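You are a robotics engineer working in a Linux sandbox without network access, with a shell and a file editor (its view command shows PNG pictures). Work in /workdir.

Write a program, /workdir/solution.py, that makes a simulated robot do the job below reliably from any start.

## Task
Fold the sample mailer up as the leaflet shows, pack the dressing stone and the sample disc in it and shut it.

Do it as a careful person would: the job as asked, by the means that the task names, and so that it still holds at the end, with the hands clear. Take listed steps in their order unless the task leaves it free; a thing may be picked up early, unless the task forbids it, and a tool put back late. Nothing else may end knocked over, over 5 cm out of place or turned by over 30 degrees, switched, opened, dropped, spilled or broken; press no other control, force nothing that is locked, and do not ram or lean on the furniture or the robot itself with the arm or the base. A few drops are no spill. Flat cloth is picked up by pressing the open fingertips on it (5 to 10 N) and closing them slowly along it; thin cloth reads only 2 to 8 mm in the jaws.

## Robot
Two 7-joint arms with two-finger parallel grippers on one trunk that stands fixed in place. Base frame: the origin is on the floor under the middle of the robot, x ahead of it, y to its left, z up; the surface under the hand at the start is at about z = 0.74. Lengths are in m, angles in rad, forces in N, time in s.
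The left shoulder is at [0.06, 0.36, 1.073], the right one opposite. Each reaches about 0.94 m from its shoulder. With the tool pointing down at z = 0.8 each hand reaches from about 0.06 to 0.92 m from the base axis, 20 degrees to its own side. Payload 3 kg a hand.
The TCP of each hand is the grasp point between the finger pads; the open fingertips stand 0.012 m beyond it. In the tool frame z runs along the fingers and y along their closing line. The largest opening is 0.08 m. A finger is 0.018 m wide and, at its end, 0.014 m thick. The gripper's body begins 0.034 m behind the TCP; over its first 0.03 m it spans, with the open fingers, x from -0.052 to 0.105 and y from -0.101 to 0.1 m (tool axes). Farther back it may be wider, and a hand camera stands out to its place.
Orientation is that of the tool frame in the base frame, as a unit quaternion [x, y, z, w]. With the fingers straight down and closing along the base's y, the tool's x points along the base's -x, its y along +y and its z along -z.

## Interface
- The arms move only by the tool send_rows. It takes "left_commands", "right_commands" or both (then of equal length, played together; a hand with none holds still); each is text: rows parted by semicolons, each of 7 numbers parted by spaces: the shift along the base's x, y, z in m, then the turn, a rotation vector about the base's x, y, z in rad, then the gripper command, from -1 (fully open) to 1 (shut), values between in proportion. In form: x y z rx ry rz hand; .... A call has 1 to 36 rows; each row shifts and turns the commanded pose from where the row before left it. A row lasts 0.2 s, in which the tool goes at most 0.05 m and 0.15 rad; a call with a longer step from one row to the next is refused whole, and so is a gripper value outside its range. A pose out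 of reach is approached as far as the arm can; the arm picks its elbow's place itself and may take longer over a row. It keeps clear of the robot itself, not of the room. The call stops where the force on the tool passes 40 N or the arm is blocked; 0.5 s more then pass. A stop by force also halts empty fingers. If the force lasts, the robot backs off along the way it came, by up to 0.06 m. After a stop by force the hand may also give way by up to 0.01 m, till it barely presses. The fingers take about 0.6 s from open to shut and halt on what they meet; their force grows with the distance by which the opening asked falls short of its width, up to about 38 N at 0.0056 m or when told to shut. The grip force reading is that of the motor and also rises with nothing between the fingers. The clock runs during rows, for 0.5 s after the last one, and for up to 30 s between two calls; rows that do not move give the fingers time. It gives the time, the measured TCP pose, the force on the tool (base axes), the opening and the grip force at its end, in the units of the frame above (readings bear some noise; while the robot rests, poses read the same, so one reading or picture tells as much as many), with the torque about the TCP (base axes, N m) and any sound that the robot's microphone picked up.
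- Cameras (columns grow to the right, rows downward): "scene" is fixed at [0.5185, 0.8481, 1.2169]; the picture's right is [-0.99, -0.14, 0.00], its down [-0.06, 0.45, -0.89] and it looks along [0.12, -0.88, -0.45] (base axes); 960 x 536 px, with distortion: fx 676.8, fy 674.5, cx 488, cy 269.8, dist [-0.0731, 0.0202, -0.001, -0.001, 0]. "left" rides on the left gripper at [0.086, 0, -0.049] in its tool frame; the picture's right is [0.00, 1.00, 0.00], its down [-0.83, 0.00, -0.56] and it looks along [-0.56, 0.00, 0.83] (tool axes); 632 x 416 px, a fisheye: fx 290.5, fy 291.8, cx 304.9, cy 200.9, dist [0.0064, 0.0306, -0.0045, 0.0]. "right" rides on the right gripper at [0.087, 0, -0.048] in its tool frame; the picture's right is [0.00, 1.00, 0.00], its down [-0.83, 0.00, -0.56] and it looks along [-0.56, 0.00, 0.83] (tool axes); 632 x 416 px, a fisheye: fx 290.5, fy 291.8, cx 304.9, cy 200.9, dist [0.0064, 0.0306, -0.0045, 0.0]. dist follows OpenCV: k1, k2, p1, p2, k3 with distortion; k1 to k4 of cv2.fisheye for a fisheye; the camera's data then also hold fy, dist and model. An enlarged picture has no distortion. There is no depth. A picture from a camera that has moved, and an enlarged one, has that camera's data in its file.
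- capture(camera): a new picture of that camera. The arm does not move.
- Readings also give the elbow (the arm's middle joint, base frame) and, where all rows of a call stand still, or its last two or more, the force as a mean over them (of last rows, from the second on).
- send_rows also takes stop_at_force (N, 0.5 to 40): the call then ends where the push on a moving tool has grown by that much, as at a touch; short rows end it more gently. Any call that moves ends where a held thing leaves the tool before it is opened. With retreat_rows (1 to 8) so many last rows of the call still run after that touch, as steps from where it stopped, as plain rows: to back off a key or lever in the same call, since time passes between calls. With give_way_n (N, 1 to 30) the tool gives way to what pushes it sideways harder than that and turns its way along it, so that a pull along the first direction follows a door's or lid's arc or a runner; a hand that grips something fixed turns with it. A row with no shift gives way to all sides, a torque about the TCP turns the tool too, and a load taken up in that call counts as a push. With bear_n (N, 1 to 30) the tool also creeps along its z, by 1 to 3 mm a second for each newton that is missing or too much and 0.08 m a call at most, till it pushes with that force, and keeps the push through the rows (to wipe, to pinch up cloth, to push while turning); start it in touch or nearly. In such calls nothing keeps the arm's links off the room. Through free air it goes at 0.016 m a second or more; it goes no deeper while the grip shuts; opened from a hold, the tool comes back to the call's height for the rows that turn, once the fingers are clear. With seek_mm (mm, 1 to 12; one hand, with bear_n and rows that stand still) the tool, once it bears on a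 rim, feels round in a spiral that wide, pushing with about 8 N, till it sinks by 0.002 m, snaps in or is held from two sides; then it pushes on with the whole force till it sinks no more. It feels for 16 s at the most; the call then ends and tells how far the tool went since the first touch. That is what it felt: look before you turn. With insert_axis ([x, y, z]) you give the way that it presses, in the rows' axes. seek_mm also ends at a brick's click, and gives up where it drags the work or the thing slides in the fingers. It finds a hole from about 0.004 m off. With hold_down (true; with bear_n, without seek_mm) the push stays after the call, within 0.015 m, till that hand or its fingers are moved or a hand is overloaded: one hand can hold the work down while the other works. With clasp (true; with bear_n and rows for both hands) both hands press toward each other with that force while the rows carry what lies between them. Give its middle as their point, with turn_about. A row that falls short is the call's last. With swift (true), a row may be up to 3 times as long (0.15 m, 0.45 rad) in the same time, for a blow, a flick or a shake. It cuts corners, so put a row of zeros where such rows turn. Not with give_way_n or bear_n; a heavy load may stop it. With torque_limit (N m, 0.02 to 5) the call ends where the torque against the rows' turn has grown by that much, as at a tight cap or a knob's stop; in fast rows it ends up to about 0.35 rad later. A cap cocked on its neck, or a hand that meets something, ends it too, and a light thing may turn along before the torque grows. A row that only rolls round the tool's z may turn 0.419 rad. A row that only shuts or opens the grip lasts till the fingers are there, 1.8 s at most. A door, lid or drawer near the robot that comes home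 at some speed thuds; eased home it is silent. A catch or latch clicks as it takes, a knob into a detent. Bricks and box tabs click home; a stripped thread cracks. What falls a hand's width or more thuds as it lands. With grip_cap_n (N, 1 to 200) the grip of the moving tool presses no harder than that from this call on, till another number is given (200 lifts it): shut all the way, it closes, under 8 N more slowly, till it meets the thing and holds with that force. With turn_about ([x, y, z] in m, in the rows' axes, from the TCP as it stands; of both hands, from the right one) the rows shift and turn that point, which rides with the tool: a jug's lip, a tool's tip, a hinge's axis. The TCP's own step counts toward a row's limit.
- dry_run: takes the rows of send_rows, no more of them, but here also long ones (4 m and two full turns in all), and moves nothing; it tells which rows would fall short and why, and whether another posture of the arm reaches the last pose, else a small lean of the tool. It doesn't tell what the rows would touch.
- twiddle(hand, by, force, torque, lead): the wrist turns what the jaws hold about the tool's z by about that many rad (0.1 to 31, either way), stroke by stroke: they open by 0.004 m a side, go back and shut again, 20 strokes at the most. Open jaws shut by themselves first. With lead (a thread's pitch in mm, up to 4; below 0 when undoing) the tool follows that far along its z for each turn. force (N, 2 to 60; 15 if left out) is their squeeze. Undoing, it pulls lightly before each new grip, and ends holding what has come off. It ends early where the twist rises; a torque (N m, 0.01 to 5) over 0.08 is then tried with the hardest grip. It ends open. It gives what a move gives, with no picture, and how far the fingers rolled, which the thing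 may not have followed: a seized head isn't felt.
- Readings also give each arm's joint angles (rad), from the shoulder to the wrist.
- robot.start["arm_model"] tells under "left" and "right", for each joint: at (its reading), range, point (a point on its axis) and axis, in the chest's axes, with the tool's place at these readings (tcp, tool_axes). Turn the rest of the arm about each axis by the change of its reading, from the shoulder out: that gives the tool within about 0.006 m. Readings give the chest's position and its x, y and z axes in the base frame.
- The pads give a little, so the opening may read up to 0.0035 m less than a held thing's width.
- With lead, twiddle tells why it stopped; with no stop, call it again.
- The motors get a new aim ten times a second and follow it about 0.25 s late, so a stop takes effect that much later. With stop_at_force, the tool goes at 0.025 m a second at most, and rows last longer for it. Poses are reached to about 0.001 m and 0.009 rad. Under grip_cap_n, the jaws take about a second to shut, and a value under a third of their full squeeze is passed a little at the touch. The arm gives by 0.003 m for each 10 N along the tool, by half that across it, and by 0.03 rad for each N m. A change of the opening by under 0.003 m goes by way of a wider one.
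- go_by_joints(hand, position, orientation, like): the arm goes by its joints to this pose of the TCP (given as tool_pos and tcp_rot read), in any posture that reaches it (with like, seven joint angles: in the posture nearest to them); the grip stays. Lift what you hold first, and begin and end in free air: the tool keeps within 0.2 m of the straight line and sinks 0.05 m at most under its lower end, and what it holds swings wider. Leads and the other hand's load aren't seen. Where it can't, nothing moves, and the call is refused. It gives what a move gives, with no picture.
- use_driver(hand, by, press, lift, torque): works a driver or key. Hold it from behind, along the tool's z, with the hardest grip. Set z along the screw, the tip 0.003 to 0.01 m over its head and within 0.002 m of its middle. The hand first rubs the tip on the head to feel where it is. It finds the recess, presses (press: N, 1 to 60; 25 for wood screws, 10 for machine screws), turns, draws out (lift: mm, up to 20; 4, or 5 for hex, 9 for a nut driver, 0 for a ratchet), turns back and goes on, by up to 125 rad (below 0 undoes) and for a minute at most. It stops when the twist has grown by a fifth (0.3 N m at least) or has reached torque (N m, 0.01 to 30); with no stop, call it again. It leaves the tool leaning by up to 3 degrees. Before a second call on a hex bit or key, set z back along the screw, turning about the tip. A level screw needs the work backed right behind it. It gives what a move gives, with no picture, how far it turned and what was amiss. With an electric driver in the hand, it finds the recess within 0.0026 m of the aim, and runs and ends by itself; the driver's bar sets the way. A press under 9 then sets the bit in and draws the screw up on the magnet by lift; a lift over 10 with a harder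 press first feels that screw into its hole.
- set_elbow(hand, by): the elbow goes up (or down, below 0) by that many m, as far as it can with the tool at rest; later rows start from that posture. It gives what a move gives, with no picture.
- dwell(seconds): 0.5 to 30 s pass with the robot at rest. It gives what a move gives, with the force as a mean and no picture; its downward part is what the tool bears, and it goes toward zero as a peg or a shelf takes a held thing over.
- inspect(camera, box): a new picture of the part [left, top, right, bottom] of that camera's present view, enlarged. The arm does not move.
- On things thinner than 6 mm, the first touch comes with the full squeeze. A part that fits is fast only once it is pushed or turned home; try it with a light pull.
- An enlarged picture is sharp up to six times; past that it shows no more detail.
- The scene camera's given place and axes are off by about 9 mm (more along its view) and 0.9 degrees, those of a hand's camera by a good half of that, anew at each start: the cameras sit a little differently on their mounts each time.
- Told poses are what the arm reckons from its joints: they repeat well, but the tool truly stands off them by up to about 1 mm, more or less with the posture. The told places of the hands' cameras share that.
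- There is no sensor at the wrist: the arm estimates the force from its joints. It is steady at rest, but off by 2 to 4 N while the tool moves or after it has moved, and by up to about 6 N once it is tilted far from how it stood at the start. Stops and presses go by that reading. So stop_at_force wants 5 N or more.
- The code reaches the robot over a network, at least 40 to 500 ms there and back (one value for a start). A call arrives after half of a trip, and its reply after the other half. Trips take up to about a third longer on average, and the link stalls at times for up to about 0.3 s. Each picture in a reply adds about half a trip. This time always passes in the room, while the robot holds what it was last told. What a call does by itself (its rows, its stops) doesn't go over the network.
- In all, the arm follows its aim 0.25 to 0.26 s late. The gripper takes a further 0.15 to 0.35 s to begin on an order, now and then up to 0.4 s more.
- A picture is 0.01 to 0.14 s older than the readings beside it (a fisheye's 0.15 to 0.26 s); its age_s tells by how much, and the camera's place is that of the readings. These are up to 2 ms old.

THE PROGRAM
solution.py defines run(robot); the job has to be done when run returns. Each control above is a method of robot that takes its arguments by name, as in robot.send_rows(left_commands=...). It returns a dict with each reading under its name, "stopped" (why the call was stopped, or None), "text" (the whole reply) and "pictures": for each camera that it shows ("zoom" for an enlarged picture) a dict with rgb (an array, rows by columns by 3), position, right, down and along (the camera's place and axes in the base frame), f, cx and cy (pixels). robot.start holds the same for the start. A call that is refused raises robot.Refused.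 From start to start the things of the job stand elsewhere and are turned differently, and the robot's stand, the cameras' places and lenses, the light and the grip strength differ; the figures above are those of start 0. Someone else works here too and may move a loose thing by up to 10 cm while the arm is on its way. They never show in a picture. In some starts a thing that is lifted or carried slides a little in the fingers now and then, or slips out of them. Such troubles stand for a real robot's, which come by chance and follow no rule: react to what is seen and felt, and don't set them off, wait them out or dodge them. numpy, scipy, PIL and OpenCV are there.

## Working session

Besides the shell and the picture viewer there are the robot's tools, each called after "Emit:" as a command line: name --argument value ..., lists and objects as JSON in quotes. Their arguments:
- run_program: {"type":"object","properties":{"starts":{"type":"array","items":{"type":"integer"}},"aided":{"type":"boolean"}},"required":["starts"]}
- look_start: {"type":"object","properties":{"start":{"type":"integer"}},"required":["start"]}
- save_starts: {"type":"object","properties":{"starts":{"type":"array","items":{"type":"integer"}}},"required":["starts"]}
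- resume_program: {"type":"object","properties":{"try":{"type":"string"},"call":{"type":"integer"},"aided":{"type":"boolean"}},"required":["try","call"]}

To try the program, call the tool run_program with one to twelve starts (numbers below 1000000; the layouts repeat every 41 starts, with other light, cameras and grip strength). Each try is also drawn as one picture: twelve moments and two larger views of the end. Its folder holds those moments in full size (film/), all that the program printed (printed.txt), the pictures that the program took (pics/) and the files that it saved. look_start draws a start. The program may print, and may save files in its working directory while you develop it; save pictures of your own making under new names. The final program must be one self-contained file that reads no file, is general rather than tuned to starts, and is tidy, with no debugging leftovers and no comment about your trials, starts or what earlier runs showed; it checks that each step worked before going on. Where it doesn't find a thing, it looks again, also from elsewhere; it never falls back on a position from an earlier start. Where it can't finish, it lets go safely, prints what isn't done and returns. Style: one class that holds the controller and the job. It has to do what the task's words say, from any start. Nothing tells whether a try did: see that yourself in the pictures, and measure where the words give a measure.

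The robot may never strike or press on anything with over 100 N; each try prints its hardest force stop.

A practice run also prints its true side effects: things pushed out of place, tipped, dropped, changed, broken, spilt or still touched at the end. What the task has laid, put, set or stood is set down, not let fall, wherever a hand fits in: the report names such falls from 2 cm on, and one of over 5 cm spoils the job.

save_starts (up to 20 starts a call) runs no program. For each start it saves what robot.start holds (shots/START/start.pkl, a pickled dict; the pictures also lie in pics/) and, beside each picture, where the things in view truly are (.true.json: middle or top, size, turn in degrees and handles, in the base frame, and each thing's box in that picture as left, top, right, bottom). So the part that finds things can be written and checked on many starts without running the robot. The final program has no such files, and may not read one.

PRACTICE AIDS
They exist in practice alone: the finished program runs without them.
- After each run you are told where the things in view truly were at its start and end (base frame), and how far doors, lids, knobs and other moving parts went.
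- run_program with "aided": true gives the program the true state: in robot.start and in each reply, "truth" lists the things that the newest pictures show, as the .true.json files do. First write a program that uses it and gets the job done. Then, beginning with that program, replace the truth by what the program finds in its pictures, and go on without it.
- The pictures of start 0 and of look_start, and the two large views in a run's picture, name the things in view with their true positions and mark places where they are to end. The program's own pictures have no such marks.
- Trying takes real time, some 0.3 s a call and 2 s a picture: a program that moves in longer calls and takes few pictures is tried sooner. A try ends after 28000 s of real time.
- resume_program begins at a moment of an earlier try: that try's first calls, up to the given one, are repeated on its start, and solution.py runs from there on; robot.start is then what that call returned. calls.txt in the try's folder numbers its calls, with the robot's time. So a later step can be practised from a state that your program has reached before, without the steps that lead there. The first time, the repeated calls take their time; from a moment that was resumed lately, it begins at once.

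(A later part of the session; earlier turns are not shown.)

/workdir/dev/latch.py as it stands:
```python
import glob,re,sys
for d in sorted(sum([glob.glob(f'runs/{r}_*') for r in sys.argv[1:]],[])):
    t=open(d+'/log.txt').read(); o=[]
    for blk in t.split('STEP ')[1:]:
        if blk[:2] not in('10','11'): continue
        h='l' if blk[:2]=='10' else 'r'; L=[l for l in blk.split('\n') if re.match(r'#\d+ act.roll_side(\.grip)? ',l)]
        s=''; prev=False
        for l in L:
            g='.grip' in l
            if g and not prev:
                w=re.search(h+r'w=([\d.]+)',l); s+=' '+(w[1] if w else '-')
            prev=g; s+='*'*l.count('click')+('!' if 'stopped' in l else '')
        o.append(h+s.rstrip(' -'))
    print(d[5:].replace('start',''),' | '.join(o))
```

```bash
cd /workdir && cat src/b_motion.py
```

```text
class MailerJob:
    """The controller of both arms and the job that they do."""

    def __init__(self, robot):
        self.robot = robot
        self.reading = robot.start
        self.aim = {hand: self.measured(hand) for hand in HANDS}
        self.clicks = 0
        self.latched = set()
        self.mounts = {hand: np.zeros(6) for hand in HANDS}
        self.table_warmth = {}
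        self.mailer = dict.fromkeys((*PANELS, "x", "y", "yaw"), 0.0)
        self.items = {}
        self.room = None
        self.bench = None
        self.side = 1
        self.holds = {}
        self.carried = None
        self.retries = 0

    # ------------------------------------------------------------------ moving

    def note(self, reading):
        self.reading = reading
        self.clicks += reading["text"].count("click")

    def measured(self, hand):
        heading, lean_x, lean_y = tool_angles(Rotation.from_quat(self.reading[hand + "_tcp_rot"]).as_matrix())
        place = 1000 * np.array(self.reading[hand + "_tool_pos"]) - TABLE * Z
        return vec(*place, wrap(heading, 90 * OUTWARD[hand]), lean_x, lean_y, 1000 * self.reading[hand + "_width"])

    def give(self, hand):
        """How far something keeps the hand from its aim."""
        return (self.measured(hand) - self.aim[hand])[:3]

    def rows_through(self, hand, poses, step):
        """One pose for each row on the way through these poses, at most step apart."""
        rows, last = [], self.aim[hand]
        for pose in np.array(poses, float).reshape(-1, 7):
            pose[3] = wrap(pose[3], 90 * OUTWARD[hand])
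            change = pose - last
            swing = np.hypot(1.1 * change[3], 1.3 * np.hypot(*change[4:6]))
            count = max(1, int(np.ceil(max(np.linalg.norm(change[:3]) / step, swing / 7.5) - 1e-6)))
            rows += [np.r_[row[:6], pose[6]] for row in np.linspace(last, pose, count + 1)[1:]]
            last = pose
        return rows

    def send(self, rows):
        """Plays rows of poses in one call. Tells what went wrong, if anything."""
        commands, aims = {}, {hand: [self.aim[hand]] for hand in HANDS}
        for hand, poses in rows.items():
            lines = []
            for pose in poses:
                last = aims[hand][-1]
                shift = np.round((pose - last)[:3], 1)
                swing = Rotation.from_matrix(tool_axes(*pose[3:6]) @ tool_axes(*last[3:6]).T).as_rotvec()
                lines.append(" ".join("%.6f" % n for n in (*shift / 1000, *swing, max(1 - 2 * pose[6] / OPEN, -1))))
                aims[hand].append(np.r_[last[:3] + shift, pose[3:]])
            commands[hand + "_commands"] = "; ".join(lines)
        try:
            self.note(self.robot.send_rows(**commands))
        except self.robot.Refused as refusal:
            return f"a move was refused: {refusal}"
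        trouble, text = self.reading["stopped"], self.reading["text"]
        for hand in HANDS:
            misses = np.abs(self.measured(hand) - aims[hand])[:, :6].sum(1)
            self.aim[hand] = aims[hand][-1]
            if self.reading["stopped"] or hand + " hand out of reach" in text:
                self.aim[hand] = np.r_[self.measured(hand)[:6], self.aim[hand][6]]
            elif "out of reach" in text:
                self.aim[hand] = np.r_[aims[hand][misses.argmin()][:6], self.aim[hand][6]]
            if np.abs(self.aim[hand] - aims[hand][-1]).max() > 6:
                trouble = trouble or "a pose was out of reach"
        return trouble

    def move(self, paths, step=45.0, jolts=2):
        """Takes each hand through its poses, both at once. A jolt to a hand that keeps its hold does not end it."""
        rows = {hand: self.rows_through(hand, poses, step) for hand, poses in paths.items()}
        count, holding = max(map(len, rows.values())), {hand: self.aim[hand] for hand in self.holds}
        rows = {hand: poses + poses[-1:] * (count - len(poses)) for hand, poses in rows.items()}
        for first in range(0, count, 36):
            trouble = self.send({hand: poses[first:first + 36] for hand, poses in rows.items()})
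            if not trouble:
                continue
            jolt = re.search(r"row (\d+) \((\w+) hand\): the force", trouble)
            if not (jolts and jolt and jolt[2] in holding):
                raise Setback(trouble)
            rest = {hand: poses[first + int(jolt[1]) - 1:] for hand, poses in rows.items()}
            hold = rest[jolt[2]][0] if jolt[2] in rest else holding[jolt[2]]
            if np.abs(hold - self.aim[jolt[2]])[:2].max() > 6:
                raise Setback(trouble)
            self.move({jolt[2]: raised(hold, 1.5)}, 1.2, 0)
            return self.move(rest, step, jolts - 1)

    @contextlib.contextmanager
    def stops_allowed_near(self, poses, distance):
        """For moves that are meant to touch: a stop is no setback if it leaves the hands this close to these poses."""
        try:
            yield
        except Setback:
            if any(np.abs(self.aim[hand] - pose)[:3].max() > distance for hand, pose in poses.items()):
                raise

    def fly(self, poses, height=None):
        """Takes hands up, by default well above the mailer, across, and down to their poses."""
        height = height or 70 + rims(self.mailer)[0][:, 2].max()
        paths = {}
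        for hand, pose in poses.items():
            up, over = (within_reach(hand, raised(end, max(height - end[2], 0))) for end in (self.aim[hand], pose))
            paths[hand] = [up] * int(up[2] > self.aim[hand][2]) + [over] * int(over[2] > pose[2]) + [pose]
        self.move(paths)

    def rest(self, *hands):
        self.fly({hand: vec(500, 330 * OUTWARD[hand], 300, 135 * OUTWARD[hand], 0, 0, OPEN) for hand in hands})

    def unwind(self):
        """Gives a free arm its plain posture back when its upper arm has wound round toward its joints' ends."""
        for hand in HANDS:
            if hand not in self.holds and abs(self.reading[hand + "_joint angles"][2]) > 0.8:
                self.rest(hand)
                with contextlib.suppress(self.robot.Refused):
                    self.note(self.robot.go_by_joints(
                        hand=hand, position=self.reading[hand + "_tool_pos"],
                        orientation=self.reading[hand + "_tcp_rot"],
                        like=[0, 0, 0, 2.3, 0, 0.9, self.reading[hand + "_joint angles"][6]]))
                    self.aim[hand] = np.r_[self.measured(hand)[:6], OPEN]

    def shifted(self, hand, by=(0, 0, 0), back=0.0, width=None):
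        """The hand's pose, shifted in the base frame and drawn back along its fingers."""
        pose = self.aim[hand].copy()
        pose[:3] += vec(*by) - back * tool_axes(*pose[3:6])[:, 2]
        pose[6] = pose[6] if width is None else width
        return within_reach(hand, pose) if back else pose

    def grip(self, hand, width):
        self.move({hand: self.shifted(hand, width=width)})
        return self.measured(hand)[6]

    def pinch(self, hand):
        if not 1.2 < self.grip(hand, 0) < 6:
            raise Setback("the fingers missed the card")

    def let_go(self, hand):
        self.grip(hand, 40)
        self.move({hand: self.shifted(hand, (0, 0, 15), back=50)}, step=25)

    def wait(self, seconds):
        self.note(self.robot.dwell(seconds=seconds))

    def in_base(self, point):
        """A point of the mailer frame, in the base frame."""
        return vec(self.mailer["x"], self.mailer["y"], 0) + turn(Z, self.mailer["yaw"]) @ point

    def in_mailer(self, place):
        return (place[:2] - self.in_base((0, 0, 0))[:2]) @ turn(Z, self.mailer["yaw"])[:2, :2]

    def at(self, point, tool, width, spot=(0, 0, TIP)):
        """The pose that puts a spot of the tool on a point of the mailer frame.

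        Everything is given as for work on the mailer's right side, and is mirrored when self.side is -1.
        """
        place = (vec(*point) - tool_axes(*tool) @ vec(*spot)) * (self.side, 1, 1)
        heading = tool[0] if self.side > 0 else 180 - tool[0]
        lean = turn(Z, self.mailer["yaw"]) @ (self.side * tool[1], tool[2], 0)
        return vec(*self.in_base(place), heading + self.mailer["yaw"], *lean[:2], width)

    def against(self, point, normal, tool, finger, width=OPEN):
        """The pose that lays one finger's pad against a face, over this point of it."""
        reach = (PAD_CORNERS @ tool_axes(*tool).T @ -vec(*normal)).max()
        return self.at(vec(*point) + reach * vec(*normal), tool, width, (0, finger * (width + PAD) / 2, TIP - 7))

    def behind(self, panel, flat, angles, tool):
        """The pose that lays the outer pad against the outside of a panel, at a point of the flat blank."""
        rotation, shift = fold(angles)[panel]
        return self.against(rotation @ vec(*flat, 0) + shift, -rotation[:, 2], tool, -1)

    def reach_in(self, hand, pose, height=None, back=55.0):
        """Flies to behind a pose and goes the last stretch slowly, along the fingers."""
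        self.fly({hand: within_reach(hand, pose - back * np.r_[tool_axes(*pose[3:6])[:, 2], 0, 0, 0, 0])}, height)
        self.move({hand: pose}, step=10)

    def land(self, poses, height=None, slant=(0, 0, 0)):
        """Lowers hands gently on to poses that lie a little under what they meet."""
        way = [np.r_[h * Z + max(h - 6.5, 0) * vec(*slant), 0, 0, 0, 0]
               for h in (70, 58, 46, 34, 23, 14, 9, 6.5, 5, 3.9, 3, 2.2, 1.4, 0.7, 0)]
        self.fly({hand: pose + way[0] for hand, pose in poses.items()}, height)
        with self.stops_allowed_near(poses, 5):
            self.move({hand: pose + way[1:] for hand, pose in poses.items()})
        if self.reading["stopped"]:
            self.move(poses, step=0.8)

    def bear_down(self, hand, sag=6.5):
        """Presses a landed hand down until its arm gives by this much."""
        self.move({hand: raised(self.aim[hand], np.clip(self.give(hand)[2] - sag, -6.5, 5))}, step=1.2)

    def feel(self, hand, poses):
        """Goes along poses in a line till the card keeps the hands apart. Tells how far before the first it began."""
        def squeeze():
            return (self.give(hand) - self.give(OTHER[hand])) @ way_back

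        way_back = (poses[0] - poses[-1])[:3] / np.linalg.norm((poses[0] - poses[-1])[:3])
        unloaded = squeeze()
        for pose in poses:
            self.move({hand: pose}, step=1.5)
            if squeeze() - unloaded > 2.5:
                return (pose - poses[0])[:3] @ way_back + squeeze() - unloaded
        raise Setback("the finger did not meet the card's edge")

    def release(self, *hands):
        """Takes these hands off the mailer, if they hold it."""
        for hand in hands:
            place = self.holds.pop(hand, None)
            if place:
                self.move({hand: self.shifted(hand, self.give(hand))}, step=3)
            if place == "front":
                self.let_go(hand)
            elif place:
                self.move({hand: self.shifted(hand, (0, 0, 15), back=50)}, step=15)

    def withdraw(self):
        """Sets down what is carried, lets go of the mailer and backs both hands away from it."""
        self.holds = {}
        with contextlib.suppress(Setback):
            if self.carried:
                self.set_down(self.items[self.carried])
        for hand in sorted(HANDS, key=lambda hand: self.give(hand)[2]):
            with contextlib.suppress(Setback):
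                self.move({hand: self.shifted(hand, self.give(hand))}, step=3)
                width = self.measured(hand)[6]
                if 1.2 < width < 20:
                    self.grip(hand, width + 24)
                if self.aim[hand][2] < 260:
                    self.move({hand: self.shifted(hand, (0, 0, 20), back=50)}, step=12)
```

```bash
cd /workdir && cat src/g_run.py src/c_look.py src/f_shut.py src/e_items.py; cat mk.sh final.sh seg.sh sum.sh
```

```text
    # ------------------------------------------------------------------ the whole job

    def plan(self):
        """The steps: what each is for, what does it, the states it may leave, and the test that it worked."""
        def past(angle, *panels):
            return lambda: all(self.mailer[panel] > angle for panel in panels)

        yield "survey the table", self.survey, None, lambda: self.room is not None
        yield "put the items aside", self.park, [], lambda: all(map(self.parked, ITEM_HAND))
        yield "lay the blank across", self.lay_across, [], self.lies_across
        yield "crease the walls", self.crease_walls, [TIPPED, span("front", 0, 68)], past(25, "front")
        yield "raise the front wall", self.raise_front, [TIPPED, span("front", 20, 100)], past(76, "front")
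        yield "raise the back wall", self.raise_back, [TIPPED], past(78, "back")
        yield ("turn the mailer to face the robot",
               lambda: self.drag(self.facing("back")[0], self.bench["box"], -90), [],
               lambda: abs(wrap(self.mailer["yaw"] + 90)) < 8 and abs(self.in_mailer(self.bench["box"])).max() < 25)
        for hand in ("right", "left"):
            ears = [hand + " back ear", hand + " front ear"]
            yield f"fold the {hand} ears in", partial(self.fold_ears, hand), [BACK, *ears], past(76, *ears)
        yield "stand the back wall up", partial(self.stand_back, "left"), [BACK], past(81, "back")
        for hand in ("left", "right"):
            yield f"roll the {hand} side over", partial(self.roll_side, hand), None, partial(self.side_latched, hand)
        yield "lay the lid back", self.open_lid, [LID_OPEN], lambda: self.lid_slope() < 35 and self.mailer["tuck"] > 45
        for name in ITEM_HAND:
            yield f"pack the {name}", partial(self.pack, name), [], partial(self.packed, name)
        for hand in HANDS:
            wing = hand + " wing"
            yield f"fold the {wing} in", partial(self.fold_wing, hand), [wing], past(81, wing)
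        yield "raise the lid", self.raise_lid, [span("lid", -80, 60)], lambda: self.lid_slope() > 95
        yield "shut the lid", self.tuck_in, [LID_OPEN + LID_AJAR], self.lid_shut

    def attempt(self, action):
        """Runs an action. After a setback it takes the hands away and returns None."""
        try:
            return bool(action())
        except Setback as setback:
            print("Setback:", setback)
            self.withdraw()
            return None

    def carry_out(self, action, choices, worked):
        """Does a step, and does it again while the pictures show that it has not worked."""
        def check():
            if choices is not None:
                self.look(*choices)
            return worked()

        for self.retries in range(5):
            self.attempt(self.unwind)
            self.attempt(action)
            done = self.attempt(check)
            if done is None:
                done = self.attempt(check)
            if done is not False:
                return bool(done)
        return False

    def run(self):
        plan = list(self.plan())
        while plan and self.carry_out(*plan[0][1:]):
            plan.pop(0)
        self.attempt(lambda: self.release(*HANDS))
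        self.attempt(lambda: self.rest(*HANDS))
        print("Not done: " + "; ".join(step[0] for step in plan) if plan else "The mailer is folded, packed and shut.")


    # ------------------------------------------------------------------ looking

    def pictures(self, hands):
        self.wait(0.5)
        views = []
        for hand in hands:
            picture = self.robot.capture(camera=hand)["pictures"][hand]
            views.append(read_picture(picture, self.mounts[hand], self.table_warmth.get(hand)))
            self.table_warmth[hand] = views[-1]["table"]
            for holder in self.holds:
                allow_for_hand(views[-1], self.measured(holder))
        return views

    def view_from(self, targets, bearing, elevation, distance):
        """Pictures by these hands, each from its own side, of their target points."""
        poses = {}
        for hand, target in targets.items():
            side = vec(cos(bearing), OUTWARD[hand] * sin(bearing), 0)
            tool = (OUTWARD[hand] * bearing, *(62 - elevation) * side[:2])
            camera = target + distance * (cos(elevation) * side + sin(elevation) * Z)
            poses[hand] = within_reach(hand, vec(*(camera - tool_axes(*tool) @ (86, 0, -49)), *tool, OPEN))
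        self.fly(poses)
        for hand in poses:
            if np.abs(self.measured(hand) - self.aim[hand])[:6].max() > 3:
                self.aim[hand] = np.r_[self.measured(hand)[:6], OPEN]
        return self.pictures(targets)

    def overview(self, hands, x, y, elevation):
        return self.view_from({hand: vec(x, y * OUTWARD[hand], 0) for hand in hands},
                              180, elevation, 400 / sin(elevation))

    def survey(self):
        """Finds the blank, learns from it how the hand cameras sit on their mounts, and maps the table."""
        for mount in self.mounts.values():
            mount[:] = 0
        wide = self.overview(HANDS, 490, 230, 86) + self.overview(HANDS, 770, 200, 58)
        self.mailer = find_mailer(wide, self.mailer)
        middle = dict.fromkeys(HANDS, self.in_base((0, 60, 0)))
        close = self.view_from(middle, 125, 52, 420) + self.view_from(middle, 70, 52, 340)
        self.mailer, agreeing = refine(wide + close, self.mailer, {"x": 10, "y": 10, "yaw": 3},
                                       list(self.mounts.values()), (14, 8, 4, 3))
        if min(agreeing[4:]) < 80 or sum(agreeing[:2]) < 0.3 * sum(agreeing[4:]):
            raise Setback("the blank was not seen in one place from all sides")
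        self.room = table_room(wide, self.mailer)
        clear = self.room[:, np.abs(MAP[0, :, 1]) < 250] > 0
        near = MAP[np.argmax(clear[:, 35:-35].all(1)), 0, 0]
        far = MAP[np.flatnonzero(clear.mean(1) > 0.95).max(initial=0), 0, 0]
        self.bench = {"flat": vec(max(min(580, far - 260), near + 205), 0),
                      "box": vec(max(min(560, far - 280), near + 95), 0)}
        for name in ITEM_HAND:
            self.spot(name, wide)
        return True

    def look(self, *choices):
        """Measures the mailer anew with the free hands. For the choices, see fit_mailer."""
        free = dict.fromkeys([hand for hand in HANDS if hand not in self.holds], self.in_base((0, 25, 45)))
        for bearings, distance in (((125, 80), 390), ((140, 100), 470)):
            views = [view for bearing in bearings[:3 - len(free)]
                     for view in self.view_from(free, bearing, 48, distance)]
            mailer = fit_mailer(views, self.mailer, choices)
            if misfit(views, mailer) > 0.05:
                other = fit_mailer(views, find_mailer(views, self.mailer), choices)
                mailer = max(mailer, other, key=lambda state: overlap(views, state))
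            if misfit(views, mailer) < 0.1:
                self.mailer = mailer
                return
        raise Setback("the mailer was not found in the pictures")

    def spot(self, name, views, around=None, reach=80, base=0.0):
        """Looks for an item on the whole table or near a place, and notes where it is."""
        low, high = (MAP[0, 0], MAP[-1, -1]) if around is None else (around[:2] - reach - 60, around[:2] + reach + 60)
        turns = vec(*range(-9, 9)) if name == "stone" else vec(0)
        matches = [match_item(view, name, low, high, 2, base + ITEM_HEIGHT, 10 * turns) for view in views]
        _, x, y, yaw = max(matches)
        score, *place = match_item(views[matches.index(max(matches))], name, (x - 68, y - 68), (x + 68, y + 68),
                                   1, base + ITEM_HEIGHT, yaw + turns)
        if score > 0.55:
            self.items[name] = vec(*place)
        return score > 0.55

    def search(self, name):
        """Looks for an item from one place after another."""
        for x, y, elevation in ((520, 320, 82), (680, 280, 70), (520, 520, 82), (540, 180, 82)):
            if self.spot(name, self.overview([ITEM_HAND[name]], x, y, elevation)):
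                return
        raise Setback(f"the {name} was not found")

    # ------------------------------------------------------------------ the lid

    def lid_slope(self):
        """0 with the lid laid back level, 90 with it upright, 180 with it shut."""
        return self.mailer["back"] + self.mailer["lid"]

    def on_lid(self, slope, u, along, above=0.0):
        """The point that far along the lid from its hinge and above its inner side, with the lid at this slope."""
        hinge = vec(u, 54 + 61 * cos(self.mailer["back"]), 1.5 + 61 * sin(self.mailer["back"]))
        return hinge + turn(X, slope) @ (0, along, above)

    def open_lid(self):
        """Takes the lid by its tuck flap and lays it back, which creases the flap too."""
        def astride(slope, bend, width=0):
            point = self.on_lid(slope, 35, 104.6 + 32 * cos(bend), 32 * sin(bend))
            return self.at(point, (0, 0, 90 - slope - bend), width, (0, 0, 0))

        self.hold_for("right")
        slope, bend = self.lid_slope(), self.mailer["tuck"]
        self.reach_in("right", astride(slope, bend, 64), back=50)
        self.pinch("right")
        self.mailer["back"] = 83
        self.move({"right": [astride(slope, a) for a in steps(bend, max(bend, 25), 4)]
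                   + [astride(a, np.interp(a, (-22, slope), (112, max(bend, 25)))) for a in steps(slope, -22, 5)]})
        self.wait(6)
        self.move({"right": [astride(a, np.interp(a, (-22, 14), (112, 68))) for a in steps(-22, 14, 7)]})
        self.let_go("right")
        self.mailer.update(back=85, lid=-64, tuck=64)

    def fold_wing(self, hand):
        """Bends a wing of the laid-back lid up, then presses it far past square, so that it stays about square."""
        def astride(angle, width=0):
            tool = tool_angles(turn(X, slope) @ tool_axes(270, 90 - angle, 0))
            return self.at(self.on_lid(slope, 82 + 36 * cos(angle), 66, 36 * sin(angle)), tool, width, (0, 0, 0))

        def push(angle):
            angles = {"back": 83, "lid": np.interp(angle, (95, 145), (slope, -34)) - 83, "right wing": angle}
            return self.behind("right wing", (122, 188), angles, (270, np.interp(angle, (50, 100), (42, 25)), 0))

        self.hold_for(hand)
        slope, start = self.lid_slope(), max(self.mailer[hand + " wing"], 26)
        self.reach_in(hand, astride(start, 66), 150, 45)
        self.pinch(hand)
        self.move({hand: [astride(a) for a in (*steps(start, 105, 7), *steps(98, 60, 7))]})
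        self.grip(hand, OPEN)
        self.move({hand: [push(a) for a in (*steps(55, 100, 9), *steps(105, 147 if start < 70 else 156, 4))]}, step=12)
        self.wait(5)
        self.move({hand: [push(a) for a in steps(140, 72, 8)]})
        self.move({hand: self.shifted(hand, (0, 0, 20), back=45)}, step=25)

    def press_rim(self):
        self.side = 1
        self.press_on("left", "rim", self.at((-92.5, -25, 62.5), (180, -50, 0), 0, (8.5, 0, TIP)), 7)

    def raise_lid(self):
        """Swings the lid over the box till its wings are inside."""
        def push(slope, u=None):
            depth, lean = blend([(45, 73, 58), (90, 66, 55)], slope)
            return self.against(self.on_lid(slope, (u or depth) + 5, 84, -1.5), turn(X, slope) @ -Z, (0, lean, 0), 1, 0)

        self.release(*HANDS)
        self.look()
        self.press_rim()
        start = self.lid_slope() - 8
        self.fly({"right": push(start, 110)})
        self.move({"right": push(start)}, step=12)
        self.move({"right": [push(a) for a in steps(start, 156, 5)]})
        self.wait(4)
        self.move({"right": [push(a) for a in steps(150, 102, 7)] + [push(102, 130)]}, step=20)
        self.mailer.update(back=90, lid=18)

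    def tuck_in(self):
        """Straddles the ridge between lid and tuck flap, steers the flap into the box and presses the lid shut."""
        width = 52

        def astride(slope, bend, down):
            _, beyond, above = turn(X, bend) @ (0, down, -1.5)
            roll = slope - 180 + np.arcsin((above + 1.5) / width) / RAD
            return self.at(self.on_lid(slope, 0, 104.6 + beyond, above), (0, 0, -roll), width, (0, width / 2, TIP))

        def follow(stages):
            self.move({"right": [astride(*stage) for first, last in zip(stages, stages[1:])
                                 for stage in np.linspace(first, last, 7)[1:]]})

        self.press_rim()
        slope, bend = self.lid_slope(), self.mailer["tuck"]
        bending = [(slope - 5, bend, 41), (max(slope, 120), bend, 41), (max(slope, 130), 88, 42)]
        shutting = [(158, 106, 26), (165, 98, 14), (173, 92, 4), (180, 90, -1.5), (181.7, 90, -1.5)]
        if slope < 155:
            self.reach_in("right", astride(*bending[0]), back=40)
            for bend in (111.5, 115, 119):
                follow(bending + [(139, bend - 2, 42), (149, bend, 40), (156, bend - 2, 30), shutting[0]])
                if self.give("right")[2] < 5:
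                    break
                bending = [shutting[0], (149, 106, 38)]
            else:
                raise Setback("the tuck flap caught on the rim")
        else:
            shutting = [(slope - 3, 90, -1.5), (slope / 2 + 90, 90, -1.5), *shutting[-2:]]
            self.reach_in("right", astride(*shutting[0]), back=30)
        self.release("left")
        follow(shutting)
        self.wait(12)
        self.move({"right": raised(self.aim["right"], 15)}, step=3)
        self.mailer.update(lid=90, tuck=90)

    def lid_shut(self):
        """Looks across the box from low down on both sides, where a lid that is ajar stands out against the table."""
        if self.lid_slope() > 150:
            views = self.view_from(dict.fromkeys(HANDS, self.in_base((0, 0, 60))), 90, 17, 300)
            self.mailer = fit_mailer(views, self.mailer, [LID_AJAR])
        return self.lid_slope() > 176

    # ------------------------------------------------------------------ the stone and the disc

    def over_item(self, name, place, heading):
        """The pose that grips an item lying at this place, with the camera about on this side.

        For an item that lies far off, the camera comes to the near side and the wrist leans back.
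        """
        inward = SHOULDER[ITEM_HAND[name]][:2] - place[:2]
        bearing = np.arctan2(inward[1], inward[0]) / RAD
        lean = np.interp(np.linalg.norm(inward), (775, 810, 838, 858), (0, 10, 20, 29))
        heading = bearing if lean else heading
        heading = wrap(place[2], heading, 180) if name == "stone" else heading
        pitch, roll = lean * cos(bearing - heading), np.clip(lean * sin(bearing - heading), -8, 8)
        pitch = min(pitch + abs(lean * sin(bearing - heading) - roll), 29)
        return vec(*place[:2], TIP + 5 + abs(roll) / 3, wrap(heading, 90 * OUTWARD[ITEM_HAND[name]]),
                   *(turn(Z, heading) @ (pitch, roll, 0))[:2], 60 - abs(roll) if name == "stone" else OPEN)

    def pick(self, name):
        """Looks at an item from just above it, grips it and lifts it off the table."""
        hand = ITEM_HAND[name]
        for _ in range(4):
            expected = self.over_item(name, self.items[name], 125 * OUTWARD[hand])
            self.fly({hand: within_reach(hand, raised(expected, 50))})
            if not self.spot(name, self.pictures([hand]), expected):
                self.search(name)
                continue
            grasp = self.over_item(name, self.items[name], expected[3])
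            if np.abs(grasp - expected)[:4].max() < 10:
                break
        else:
            raise Setback(f"the {name} was not where it had been seen")
        self.move({hand: [raised(grasp, height) for height in (35, 22, 16, 11, 7, 3, 0)]})
        if self.grip(hand, 0) < 12:
            raise Setback(f"the fingers missed the {name}")
        self.carried = name
        self.move({hand: raised(self.aim[hand], 15)}, step=8)

    def drop_off(self):
        hand = ITEM_HAND[self.carried]
        self.carried = None
        self.grip(hand, self.measured(hand)[6] + 5.5)
        self.move({hand: raised(self.aim[hand], 70)}, step=15)

    def set_down(self, place):
        """Takes the carried item to a place on the table."""
        hand = ITEM_HAND[self.carried]
        if self.measured(hand)[6] < 12:
            self.carried = None
            raise Setback("the item slipped out of the fingers")
        self.move({hand: np.r_[place[:2], self.aim[hand][2:]]}, step=25)
        self.move({hand: np.r_[place[:2], TIP + 6, self.aim[hand][3:]]}, step=6)
        self.items[self.carried][:2] = place[:2]
        self.drop_off()

    def parking(self, name, spare=0.0):
        """The place nearest to an item that is clear of the work."""
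        stages = [{**self.mailer, "x": x, "y": y, "yaw": yaw} for x, y, yaw in self.plan_slide()[0][::4]]
        swept = np.vstack([rims(stage)[0][::3, :2] for stage in stages])
        outward = MAP[..., 1] * OUTWARD[ITEM_HAND[name]]
        places = MAP[(self.room > 50 + spare) & (outward > 435 + spare) & (outward < 640 - spare)
                     & (MAP[..., 0] < 700 - spare)][:, :2]
        for place in places[np.argsort(np.linalg.norm(places - self.items[name][:2], axis=1))]:
            if np.linalg.norm(swept - place, axis=1).min() > 80 + spare:
                return place
        raise Setback(f"there is no room for the {name} beside the work")

    def parked(self, name):
        return name in self.items and np.linalg.norm(self.parking(name) - self.items[name][:2]) < 2 * CELL

    def park(self):
        """Puts the items aside, out of the way of the folding."""
        for name, hand in ITEM_HAND.items():
            if name not in self.items:
                self.search(name)
            if not self.parked(name):
                self.rest(OTHER[hand])
                self.pick(name)
                self.set_down(self.parking(name, 20))

    def pack(self, name):
        """Lays an item in the box, clear of where the wings and the tuck flap go."""
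        hand = ITEM_HAND[name]
        gap = np.linalg.norm(rims(self.mailer)[0][:, :2] - self.items[name][:2], axis=1).min()
        if gap < 115:
            self.drag(OTHER[hand], self.in_base((OUTWARD[hand] * (135 - gap), 0, 0))[:2], -90)
            self.look()
        if name == "stone":
            self.hold_for(hand)
            goal = self.at((27.5, 1.5, 20.5), (41, 0, 0), 0)
        else:
            self.release(*HANDS)
            self.look()
            self.rest(OTHER[hand])
            self.side = 1
            goal = self.at((-27, 21.5, 21.5), (270, 0, 0), 0)
        self.pick(name)
        beside = np.r_[goal[0], goal[1] + 185 * OUTWARD[hand], self.aim[hand][2], goal[3:]]
        self.move({hand: [beside, np.r_[beside[:2], goal[2] + 60, goal[3:]], raised(goal, 60)]}, step=30)
        self.move({hand: goal}, step=7)
        self.drop_off()

    def packed(self, name):
        """Looks for the item in the box, and then on the table."""
        middle = self.in_base((0, 0, 20))
        if not self.spot(name, self.view_from({ITEM_HAND[name]: middle}, 100, 72, 290), middle, base=3):
            self.search(name)
        self.rest(ITEM_HAND[name])
        return (np.abs(self.in_mailer(self.items[name])) < (80, 50)).all()

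#!/bin/bash
# usage: mk.sh [runs/X/Scall_step.pkl] <<< "python body using j"   (dev build)
cd /workdir; (cat src/*.py dev/hook.py; echo "def run(robot):"; echo "    global TRUTH"; echo "    j=Dev(Spy(robot))"
[ -n "$1" ] && python3 -c "
import sys,re,pickle,numpy as np
f='$1'; c,i=re.findall(r'S(\d+)_(\d+)',f)[0]; d=pickle.load(open(f,'rb'))
if int(i)>2: d['room']=np.ones((2,2))
print('    j.restore(%r,%s,%s)'%(pickle.dumps(d).hex(),i,c))"
echo "    try:"; sed 's/^/        /'; echo "    except Exception: log('CRASH',traceback.format_exc()[-900:])") > solution.py; python3 -m py_compile solution.py
#!/bin/bash
cd /workdir; (cat src/*.py; echo "def run(robot):"; echo "    MailerJob(robot).run()") > solution.py; python3 -m py_compile solution.py; wc -l solution.py
#!/bin/bash
# usage: seg.sh run_start from to  (step numbers)
sed -n "/STEP $2/,/STEP $3/p" /workdir/runs/$1/log.txt | grep -v "fly t=[0-9]*$" | grep -v "File\|PRINT" | sed -E 's/(act|check)\.[a-z_]*\.?//; s/ +/ /g' | cut -c1-${4:-160}
#!/bin/bash
# summary of newest (or given) run
cd /workdir; date +%T; n=${1:-$(ls -d runs/* | tail -1 | cut -c6-8)}
for d in runs/${n}_*; do echo "== $d steps: $(grep STEP $d/log.txt | cut -c6-7 | uniq -c | awk '{if($1>1)printf "%sx%s ",$2,$1; l=$2} END{print "last " l}') unw $(grep -c JOINTS $d/log.txt)"; grep -E "PRINT|TEXT|OFF|LOWELB|REFUSED|Error:" $d/log.txt | grep -v "heard: click\|roll_side.*OFF\|PRINT Setback: stopped" | sed -E 's/ d=\[.*(TEXT|OFF)/ \1/; s/\(the readings.*//; s/, approached as far as the arm can//' | cut -c1-200 | head -8; done
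```

```bash
cd /workdir && python3 dev/latch.py 068; python3 dev/latch.py 063; ./seg.sh 068_start187 10 11 150 | head -120
```

```text
068_140 l 9.0 9.0** | r 9.0 10.2**
068_177 l 8.8 9.0** | r 9.0**
068_183 l 8.9!** | r 9.2**
068_187 l 9.0 11.8 12.4 10.9 9.0 10.9 | l | l! | l 2.8 2.8 2.8 2.8 2.8 2.8 | l
063_31 l 9.0 9.0** | r 9.0 9.0**
063_47 l 16.1 10.2** | r 17.2 9.1**
063_57 l 14.9 9.2** | r 13.2 10.6**
063_61 l 9.1 12.0 12.5 12.7 9.1 13.1 | l 8.9 12.0 9.9** | r 9.1 9.3**
063_63 l 8.9 8.9! 9.5 9.0** | r 9.0**
063_66 l 9.2** | r 9.2 9.4**
063_67 l 9.0 9.1** | r 9.1 9.1**
063_68 l 8.9 9.1** | r | r 8.9 8.9 9.1**
063_69 l 9.0 9.0 9.2** | r 9.0**
063_70 
063_74 l 9.1** | r 9.1 9.1**
063_75 l 9.0** | r 9.0 9.0**
STEP 10rollleftsideov #188
#189 hold_for.bear_down t=426 d=[-0.1 0.1] 0.1 |r e=[0.3 1.7 6.4] F=[-2 -1 16] rw=2.8
#190 bear_down t=427 d=[-0.1 0.2] 0.1 |r e=[0.3 1.9 8. ] F=[ 0 -3 21] rw=2.8
#192 raise_side.reach_in t=433 d=[-0.2 0.3] 0.1 |r e=[0.2 2.1 8. ] F=[ 1 -1 22] rw=2.8
#193 raise_side t=436 front=78 back=86 d=[ 0.5 -1.5] 0.2 tilt6 rw=2.8
#194 raise_side t=436 d=[ 0.4 -1.2] 0.3 tilt6 rw=2.8
#195 raise_side.feel t=438 d=[ 2.8 -1.1] 0.1 tilt6 rw=2.8
#196 raise_side t=440 front=90 Lo=2 Lt=2 Li=2 d=[ 2.9 -0.6] 0.1 |r e=[2.9 1.1 7. ] F=[ 8 -4 21] rw=2.8
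#197 raise_side.bear_down t=441 d=[ 2.9 -0.6] 0.1 |l e=[-1.5 0.7 0.1] F=[-6 3 0] |r e=[2.9 1. 8. ] F=[ 8 -4 24] rw=2.8
#198 raise_side t=446 Lo=85 Lt=12 Li=5 d=[ 2.6 -0.5] 0.1 |r e=[2.6 1.4 7.9] F=[ 7 -5 27] rw=2.8
#199 t=449 Lo=91 Lt=67 Li=11 d=[ 2.3 -0.5] 0.1 |r e=[2.4 1.5 7.9] F=[ 6 -4 23] rw=2.8
#200 t=451 Lt=92 d=[ 2.3 -0.5] 0.1 |r e=[2.3 1.5 7.9] F=[ 5 -2 22] rw=2.8
#201 t=453 Lt=98 Li=51 Lbe=93 d=[ 2. -0.5] 0.1 |r e=[2.1 1.5 7.9] F=[ 6 -2 23] rw=2.8
#202 bear_down t=454 d=[ 0.5 -0.1] 0.4 |r e=[0.6 1.5 3.7] F=[2 0 7] rw=2.8
#203 grip t=456 Lfe=90 Lt=69 Li=111 Lbe=90 d=[ 0.9 -0.1] -0.1 |l e=[-1.1 0.8 1.8] F=[-6 1 7] lw=9.0 |r e=[0.9 1.2 3.6] F=[ 2 -1 9] rw=2.8
#204 grip t=458 Lt=71 Li=103 d=[-0.3 -0.1] -0.1 |r e=[-0.4 1.3 3.5] F=[ 0 -1 8] rw=2.8
#205 t=460 d=[-0.1 -0.1] -0.1 |l e=[-0.4 1.5 4.6] F=[-4 -2 14] |r e=[-0.4 1.2 3.5] F=[ 1 0 10] rw=2.8
#206 grip t=461 Li=106 d=[-0.1 -0.1] -0.1 |l e=[-0.9 1.6 4.5] F=[-4 -2 16] lw=11.8 |r e=[-0.3 1.2 3.5] F=[1 0 9] rw=2.8
#207 grip t=463 d=[-1.1 -0.1] -0.1 |r e=[-0.9 1. 3.2] F=[-1 0 9] rw=2.8 OFF left [421. 88.9 27. 180.1 0. 0. 12.6] [ 1.6 1.6 5.3 -0.2 -0.5 0. ] [-0.003
#208 t=464 Li=104 d=[-0.9 -0.1] -0.1 |l e=[-0.8 1.7 6.5] F=[-5 1 21] |r e=[-0.8 0.8 3.1] F=[-2 0 7] rw=2.8
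#209 grip t=466 d=[-0.7 -0.1] -0.1 |l e=[-1.3 1.7 6.5] F=[-7 -1 18] lw=12.4 |r e=[-0.7 0.8 3.1] F=[-1 0 9] rw=2.8
#210 grip t=467 Li=107 d=[ 0.5 -0.1] -0.1 |r e=[0.3 0.9 3.3] F=[ 1 -2 7] rw=2.8 OFF left [421. 88.9 25. 180.1 0. 0. 12.6] [ 1.9 0.9 6.8 -0.1 -0.5 0.1]
#211 t=468 d=[ 0.5 -0.1] -0.1 |l e=[0.3 1.7 7.5] F=[-6 0 24] |r e=[0.3 0.9 3.3] F=[2 0 7] rw=2.8
#212 grip t=469 d=[ 0.5 -0.1] -0.1 |l e=[-1. 1.7 7.7] F=[-7 0 24] lw=10.9 rw=2.8
#213 grip t=471 Lt=69 Li=109 d=[ 0.8 -0.1] -0.1 |r e=[0.8 0.9 3.3] F=[ 2 -3 6] rw=2.8 OFF left [421. 88.9 24. 180.1 0. 0. 12.6] [ 1.5 1.5 8.1 -0.1 -0.
#214 t=472 d=[ 0.8 -0.1] -0.1 |r e=[0.7 0.9 3.3] F=[ 2 -3 6] rw=2.8 OFF left [421. 88.9 24. 180.1 0. 0. 12.6] [ 1.6 1.5 8.2 -0.1 -0.6 0.2] [0.003, 0.4
#215 grip t=473 d=[ 0.7 -0.1] -0.1 lw=9.0 |r e=[0.6 0.9 3.3] F=[ 2 -2 7] rw=2.8 OFF left [421. 88.9 24. 180.1 0. 0. 0. ] [ 1.7 1.6 8. -0.1 -0.6 0.2] [
#216 grip t=474 d=[-0.1 -0.2] -0.1 lw=9.3 |r e=[-0.2 1. 3.3] F=[-1 -1 8] rw=2.8 OFF left [421. 88.9 24. 180.1 0. 0. 12.6] [ 1.8 2.3 8.1 -0.2 -0.6 0.3]
#217 t=475 Li=108 d=[-0.1 -0.1] -0.1 |l e=[-0.1 2.1 8.7] F=[-8 -2 26] |r e=[-0.2 0.8 3.3] F=[ 0 -1 6] rw=2.8
#218 grip t=476 d=[-0.1 -0.1] -0.1 |l e=[-1.2 1.9 8.7] F=[-10 -2 27] lw=10.9 rw=2.8
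#219 grip t=478 d=[ 0.8 -0.1] -0.1 |r e=[0.7 0.9 3.2] F=[ 0 -1 7] rw=2.8 OFF left [421. 88.9 23. 180.1 0. 0. 12.6] [ 1.7 1.2 9. -0.2 -0.5 0.1] [0.007,
#220 t=479 d=[ 0.8 -0.1] -0.1 |r e=[0.7 0.9 3.2] F=[ 0 -1 7] rw=2.8 OFF left [421. 88.9 23. 180.1 0. 0. 12.6] [ 1.7 1.2 9. -0.2 -0.5 0.1] [0.007, 0.46
#221 t=480 Li=106 d=[ 0.9 -0.1] -0.1 |r e=[0.7 0.9 3.2] F=[ 0 -1 8] rw=2.8
#222 grip t=482 d=[ 0.9 -0.1] -0.1 |r e=[0.7 0.9 3.2] F=[ 1 -1 8] rw=2.8
#223 t=483 d=[ 0.8 -0.2] -0.1 |r e=[0.6 1. 3.2] F=[2 0 8] rw=2.8
LOOK15 10rollleftsideov 0.007 #229 [448.5 -0.6 -89.9] d=[-1.1 0.3] 0.1 lid=2/1 Lo=89/90 Lt=70/70 Li=102/105
STEP 10rollleftsideov #229
#230 hold_for.bear_down t=492 d=[-1.1 0.2] 0.1 |r e=[0.5 1. 6.5] F=[ 1 -2 19] rw=2.8
#231 bear_down t=493 d=[-1.1 0.2] 0.1 |r e=[0.5 1.1 8. ] F=[ 1 -3 24] rw=2.8
#232 reach_in.fly t=498 Lo=52 Lt=52 Li=64
#233 reach_in t=499 Lo=49 Lt=135 Li=-27 Lbe=92 d=[-0.9 0.4] -0.0 |l e=[-6.6 0.6 7.3] F=[-16 -5 24] |r e=[0.6 1.1 7.9] F=[ 1 -3 23] rw=2.8
#234 t=502 Lfe=172 back=76 Lo=63 Lt=139 Li=-13 Lbe=157 d=[1.9 1.2] -0.4 |l e=[-0.9 2. 4.8] F=[-8 3 15] lw=37.2 |r e=[2.9 1.2 7.7] F=[ 4 -3 23] rw=2.8
#235 t=504 Lfe=163 back=72 Lo=13 Lt=136 Li=31 Lbe=108 d=[1.7 1.1] -0.3 |r e=[2.9 1.5 7.7] F=[ 6 -3 23] rw=2.8
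#236 bear_down t=506 d=[1. 1.2] -0.3 |r e=[2. 1.2 3.6] F=[4 1 7] rw=2.8
#237 grip t=507 Lfe=151 Lo=18 Lt=133 Li=35 Lbe=115 d=[0.7 1.1] -0.2 |r e=[1.8 0.9 3.6] F=[4 0 6] rw=2.8
#238 grip t=508 Lfe=156 Lo=14 Li=36 Lbe=110 d=[0.4 1.2] -0.2 |r e=[1.7 0.9 3.6] F=[ 4 -1 8] rw=2.8
#239 t=510 Lt=135 Li=39 d=[0.3 1. ] -0.2 |r e=[1.6 0.9 3.6] F=[ 3 -1 8] rw=2.8
#240 grip t=511 Lfe=151 Lbe=112 d=[0.4 1. ] -0.2 |r e=[1.6 0.9 3.6] F=[ 3 -1 6] rw=2.8
#241 grip t=512 Lfe=157 Lo=12 Li=40 Lbe=108 d=[0.4 0.7] -0.1 |r e=[1.5 0.8 3.5] F=[2 0 6] rw=2.8
#242 t=513 d=[0.3 0.7] -0.1 |r e=[1.5 0.8 3.6] F=[ 3 -1 9] rw=2.8
#243 grip t=514 Lfe=151 d=[0.3 0.7] -0.1 |r e=[1.5 1. 3.6] F=[ 3 -1 9] rw=2.8
#244 grip t=515 Lfe=157 d=[0.3 0.7] -0.1 |r e=[1.5 1.1 3.6] F=[2 0 8] rw=2.8
#245 t=516 Lo=11 d=[0.3 0.7] -0.1 |r e=[1.4 1.1 3.6] F=[ 2 -1 8] rw=2.8
#246 grip t=517 Lfe=151 Lo=13 Lbe=110 d=[0.2 0.7] -0.1 |r e=[1.4 1.1 3.6] F=[ 2 -3 9] rw=2.8
#247 grip t=518 Lfe=158 Li=43 Lbe=108 d=[0.1 0.7] -0.0 |r e=[1.3 1. 3.6] F=[ 2 -3 8] rw=2.8
#248 t=519 d=[0. 0.7] -0.0 |r e=[1.3 1. 3.6] F=[ 2 -1 9] rw=2.8
#249 grip t=520 Lfe=150 Lbe=110 d=[-0.1 0.7] -0.0 |r e=[1.3 1. 3.6] F=[ 2 -1 9] rw=2.8
#250 grip t=521 Lfe=158 Lbe=108 d=[-0.2 0.6] 0.0 |r e=[1.2 1. 3.6] F=[ 1 -1 10] rw=2.8
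#251 t=522 Lo=11 d=[-0.2 0.6] 0.0 |r e=[1.2 1. 3.6] F=[ 1 0 10] rw=2.8
#252 grip t=523 Lfe=156 Lo=13 d=[-0.3 0.6] 0.0 |r e=[1.2 1. 3.6] F=[1 1 9] rw=2.8
#253 grip t=525 Lo=11 Lbe=106 d=[-0.3 0.6] -0.0 |r e=[1.1 1. 3.6] F=[1 0 9] rw=2.8
#254 t=525 d=[-0.3 0.6] -0.0 |r e=[1.1 0.9 3.6] F=[ 1 -1 9] rw=2.8
#255 t=527 Lo=18 Lbe=112 d=[-0.4 0.6] -0.0 |r e=[1.1 1. 3.6] F=[1 0 9] rw=2.8
#256 grip t=528 Lfe=158 d=[-0.4 0.6] -0.0 |r e=[1. 1. 3.6] F=[3 0 9] rw=2.8
#257 t=529 Lfe=119 d=[-0.6 0.6] -0.0 |r e=[1. 1. 3.6] F=[ 2 -1 9] rw=2.8
LOOK16 10rollleftsideov 0.022 #263 [451.3 -0.5 -90.1] d=[-0.5 -2.3] 0.1 front=86/90 back=75/72 Lfe=94/119 Lbe=94/113 Lo=18/18 Lt=57/134 Li=63/44
JOINTS left 541.9 [0.12, -0.283, -0.052, 2.463, -0.007, 0.958, -0.71] None [ 0.1 -0.3 -0.5]
STEP 10rollleftsideov #265
#266 stand_back.hold_for.bear_down t=543 d=[-0.5 -2.3] 0.1 |r e=[0.7 1.5 6.5] F=[ 3 -2 17] rw=2.8
#267 stand_back.fly t=547 Lt=134
#268 stand_back t=548 d=[-0.6 -2.3] 0.1 |r e=[0.5 1.3 6.5] F=[ 2 -1 15] rw=2.8
#269 stand_back t=552 back=90 Lbe=119 d=[-0.6 -2.3] 0.0 |r e=[0.5 1.3 6.5] F=[ 0 -2 17] rw=2.8
#270 hold_for.bear_down t=552 d=[-0.6 -2.3] 0.1 |r e=[0.5 1.3 6.5] F=[ 1 -2 16] rw=2.8
#271 bear_down t=553 d=[-0.6 -2.3] 0.2 |r e=[0.4 1.5 7.9] F=[ 1 -2 23] rw=2.8
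#272 reach_in.fly t=559 back=87 Li=45
#273 reach_in t=560 Lfe=113 Lo=8 Lt=91 Li=8 Lbe=95 d=[ 1.1 -2. ] -0.4 |l e=[-7.8 1.6 5.3] F=[-20 1 16] lw=73.5 |r e=[1.8 2.2 7.9] F=[ 7 -1 21] rw=2.8
#274 t=566 Lfe=98 Lo=75 Lt=14 Li=100 d=[ 1.2 -1.8] -0.2 |l e=[ 0.2 0.2 -0.5] F=[-1 3 -6] lw=62.0 |r e=[1.9 1.9 7.8] F=[ 5 -4 23] rw=2.8
#275 t=568 Lfe=96 Lo=71 Lt=41 Li=51 Lbe=87 d=[ 0.4 -1.3] 0.0 rw=2.8 TEXT ['stopped in row 8 (left hand): the force on the tool passed its limit at 40 
#276 withdraw t=569 Lt=42 d=[ 0.5 -1.3] 0.0 rw=2.8
#277 withdraw t=571 Lo=34 Li=48 d=[ 0.1 -1.2] 0.0 rw=2.8
#278 withdraw t=572 d=[ 0.1 -1.2] 0.0 rw=2.8
#279 withdraw.grip t=573 front=88 d=[-0.1 -1.2] 0.0
#280 withdraw t=575 d=[-0.1 -1.2] 0.1
LOOK17 10rollleftsideov 0.046 #284 [449.3 -2.2 270. ] d=[-1.9 1. ] 0.1 front=79/88 back=86/86 Lo=33/34 Lt=42/44 Li=-128/48
STEP 10rollleftsideov #284
#285 hold_for.pinch_front.fly t=584 back=86
#286 hold_for.pinch_front t=586 d=[-1.8 0.7] 0.0
#287 hold_for.pinch_front.pinch.grip t=587 front=90 d=[-2. -4.3] 0.0 rw=2.8
#288 hold_for.bear_down t=589 d=[-2. 0.4] 0.0 |r e=[0.1 0.7 5.7] F=[ 3 -4 19] rw=2.8
#289 bear_down t=590 d=[-2. 0.6] -0.0 |r e=[-0. 0.9 8.1] F=[ 4 -5 26] rw=2.8
#291 reach_in t=595 d=[-2.2 0.6] 0.1 |r e=[-0.1 0.7 8. ] F=[ 1 -3 24] rw=2.8
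#292 t=600 Lt=44 d=[-2.2 0.7] 0.0 |r e=[-0.2 0.8 8. ] F=[ 0 -4 23] rw=2.8
#293 t=603 Lt=71 Li=54 d=[-2.2 0.9] 0.1 |r e=[-0.2 0.8 7.9] F=[ 2 -4 23] rw=2.8
#294 t=604 Lo=27 Lt=88 Li=37 Lbe=81 d=[-2.2 1.1] 0.1 |l e=[-2. -0. 4.3] F=[-6 1 14] |r e=[-0.2 0.8 7.9] F=[ 0 -3 22] rw=2.8
#295 t=606 Lfe=98 back=90 Lo=11 Lt=94 Li=75 Lbe=96 d=[-2.1 1.4] 0.0 |r e=[-0.1 0.9 7.9] F=[ 1 -5 24] rw=2.8
#296 bear_down t=608 d=[-2.1 1.4] 0.0 |r e=[-0.1 0.6 3.5] F=[-1 -3 12] rw=2.8
#297 grip t=609 Lfe=91 Lo=5 Lt=92 Li=78 d=[-0.7 1.4] 0.0 lw=2.8 |r e=[1.3 0.5 3.5] F=[ 3 -2 12] rw=2.8
#298 grip t=611 Lfe=97 Lo=12 d=[-0.7 1.4] 0.0 |r e=[1.3 0.5 3.5] F=[ 3 -2 11] rw=2.8
#299 t=612 Lt=95 Li=82 d=[-0.9 1.4] 0.0 |r e=[1.1 0.6 3.4] F=[ 3 -1 12] rw=2.8
#300 grip t=613 Lfe=91 Lo=6 Lt=91 Li=84 d=[-0.4 1.4] -0.1 lw=2.8 |r e=[1.3 0.8 3.4] F=[ 2 -1 13] rw=2.8
#301 grip t=614 Lfe=94 Lo=10 d=[-0.4 1.4] -0.1 |r e=[1.3 0.8 3.4] F=[ 2 0 13] rw=2.8
#302 t=615 Lo=12 Lt=96 d=[-0.4 1.4] -0.1 |r e=[1.2 0.7 3.4] F=[ 3 1 14] rw=2.8
#303 grip t=617 Lfe=90 Lo=6 Lt=91 Li=86 d=[-0.3 1.6] -0.0 |l e=[-2.1 0.2 1.1] F=[-7 2 3] lw=2.8 |r e=[1.4 0.8 3.4] F=[ 4 0 13] rw=2.8
#304 grip t=618 Lfe=93 Lo=9 Lt=93 d=[-0.3 1.6] -0.0 |r e=[1.4 0.8 3.4] F=[ 3 0 13] rw=2.8
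#305 t=618 d=[-0.3 1.6] -0.0 |r e=[1.4 0.8 3.4] F=[ 4 0 12] rw=2.8
#306 grip t=620 Lfe=91 Lo=6 Li=88 d=[-0.3 1.5] 0.0 |l e=[-2. 0.1 1.3] F=[-7 2 4] lw=2.8 |r e=[1.4 0.9 3.4] F=[ 4 0 11] rw=2.8
#307 grip t=621 Lfe=95 Lo=13 d=[-0.3 1.5] 0.0 |r e=[1.4 0.9 3.4] F=[ 3 0 12] rw=2.8
#308 t=621 d=[-0.3 1.5] 0.0 |r e=[1.4 0.9 3.4] F=[ 3 0 12] rw=2.8
#309 grip t=622 Lfe=91 Lo=7 Lt=91 d=[-0.2 1.5] 0.0 |l e=[-1.9 0.4 1.2] F=[-7 1 5] lw=2.8 |r e=[1.5 1. 3.4] F=[ 4 0 12] rw=2.8
#310 grip t=623 Lfe=95 Lo=11 Lt=93 d=[-0.2 1.5] 0.0 |r e=[1.5 0.9 3.4] F=[ 3 0 13] rw=2.8
#311 t=624 d=[-0.2 1.5] 0.0 |r e=[1.5 0.9 3.4] F=[ 3 0 13] rw=2.8
#312 grip t=625 Lfe=91 Lo=8 Lt=91 d=[-0.2 1.5] 0.0 |l e=[-1.8 -0.2 2. ] F=[-9 0 9] lw=2.8 |r e=[1.5 1.1 3.2] F=[ 4 0 12] rw=2.8
#313 grip t=627 Lfe=98 Lo=11 Lt=93 d=[-0.2 1.5] 0.0 |l e=[ 0.7 -0.5 2.1] F=[-4 2 8] |r e=[1.6 0.8 3.2] F=[ 3 -1 12] rw=2.8
#314 t=628 d=[-0.2 1.5] 0.0 |l e=[ 0.7 -0.5 2.1] F=[-4 2 8] |r e=[1.5 0.8 3.2] F=[ 3 -1 12] rw=2.8
#315 t=629 back=88 Lt=91 Li=79 d=[-0.2 1.5] -0.0 |r e=[1.5 0.8 3.2] F=[ 4 0 12] rw=2.8
#316 grip t=630 d=[-0.2 1.5] -0.0 |r e=[1.4 0.8 3.2] F=[ 4 0 12] rw=2.8
#317 t=631 Lo=25 Lt=56 Li=52 d=[-0.2 1.5] 0.0 |r e=[1.4 0.8 3.2] F=[ 2 0 10] rw=2.8
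LOOK18 10rollleftsideov 0.007 #323 [445.5 -2.8 269.5] d=[-1.1 0.6] 0.4 Lo=25/25 Lt=50/56 Li=51/52
JOINTS left 643.8 [0.62, -0.332, -0.531, 2.461, -0.202, 0.976, -0.557] None [ 0.5 -0.3 0.4]
STEP 10rollleftsideov #325
```

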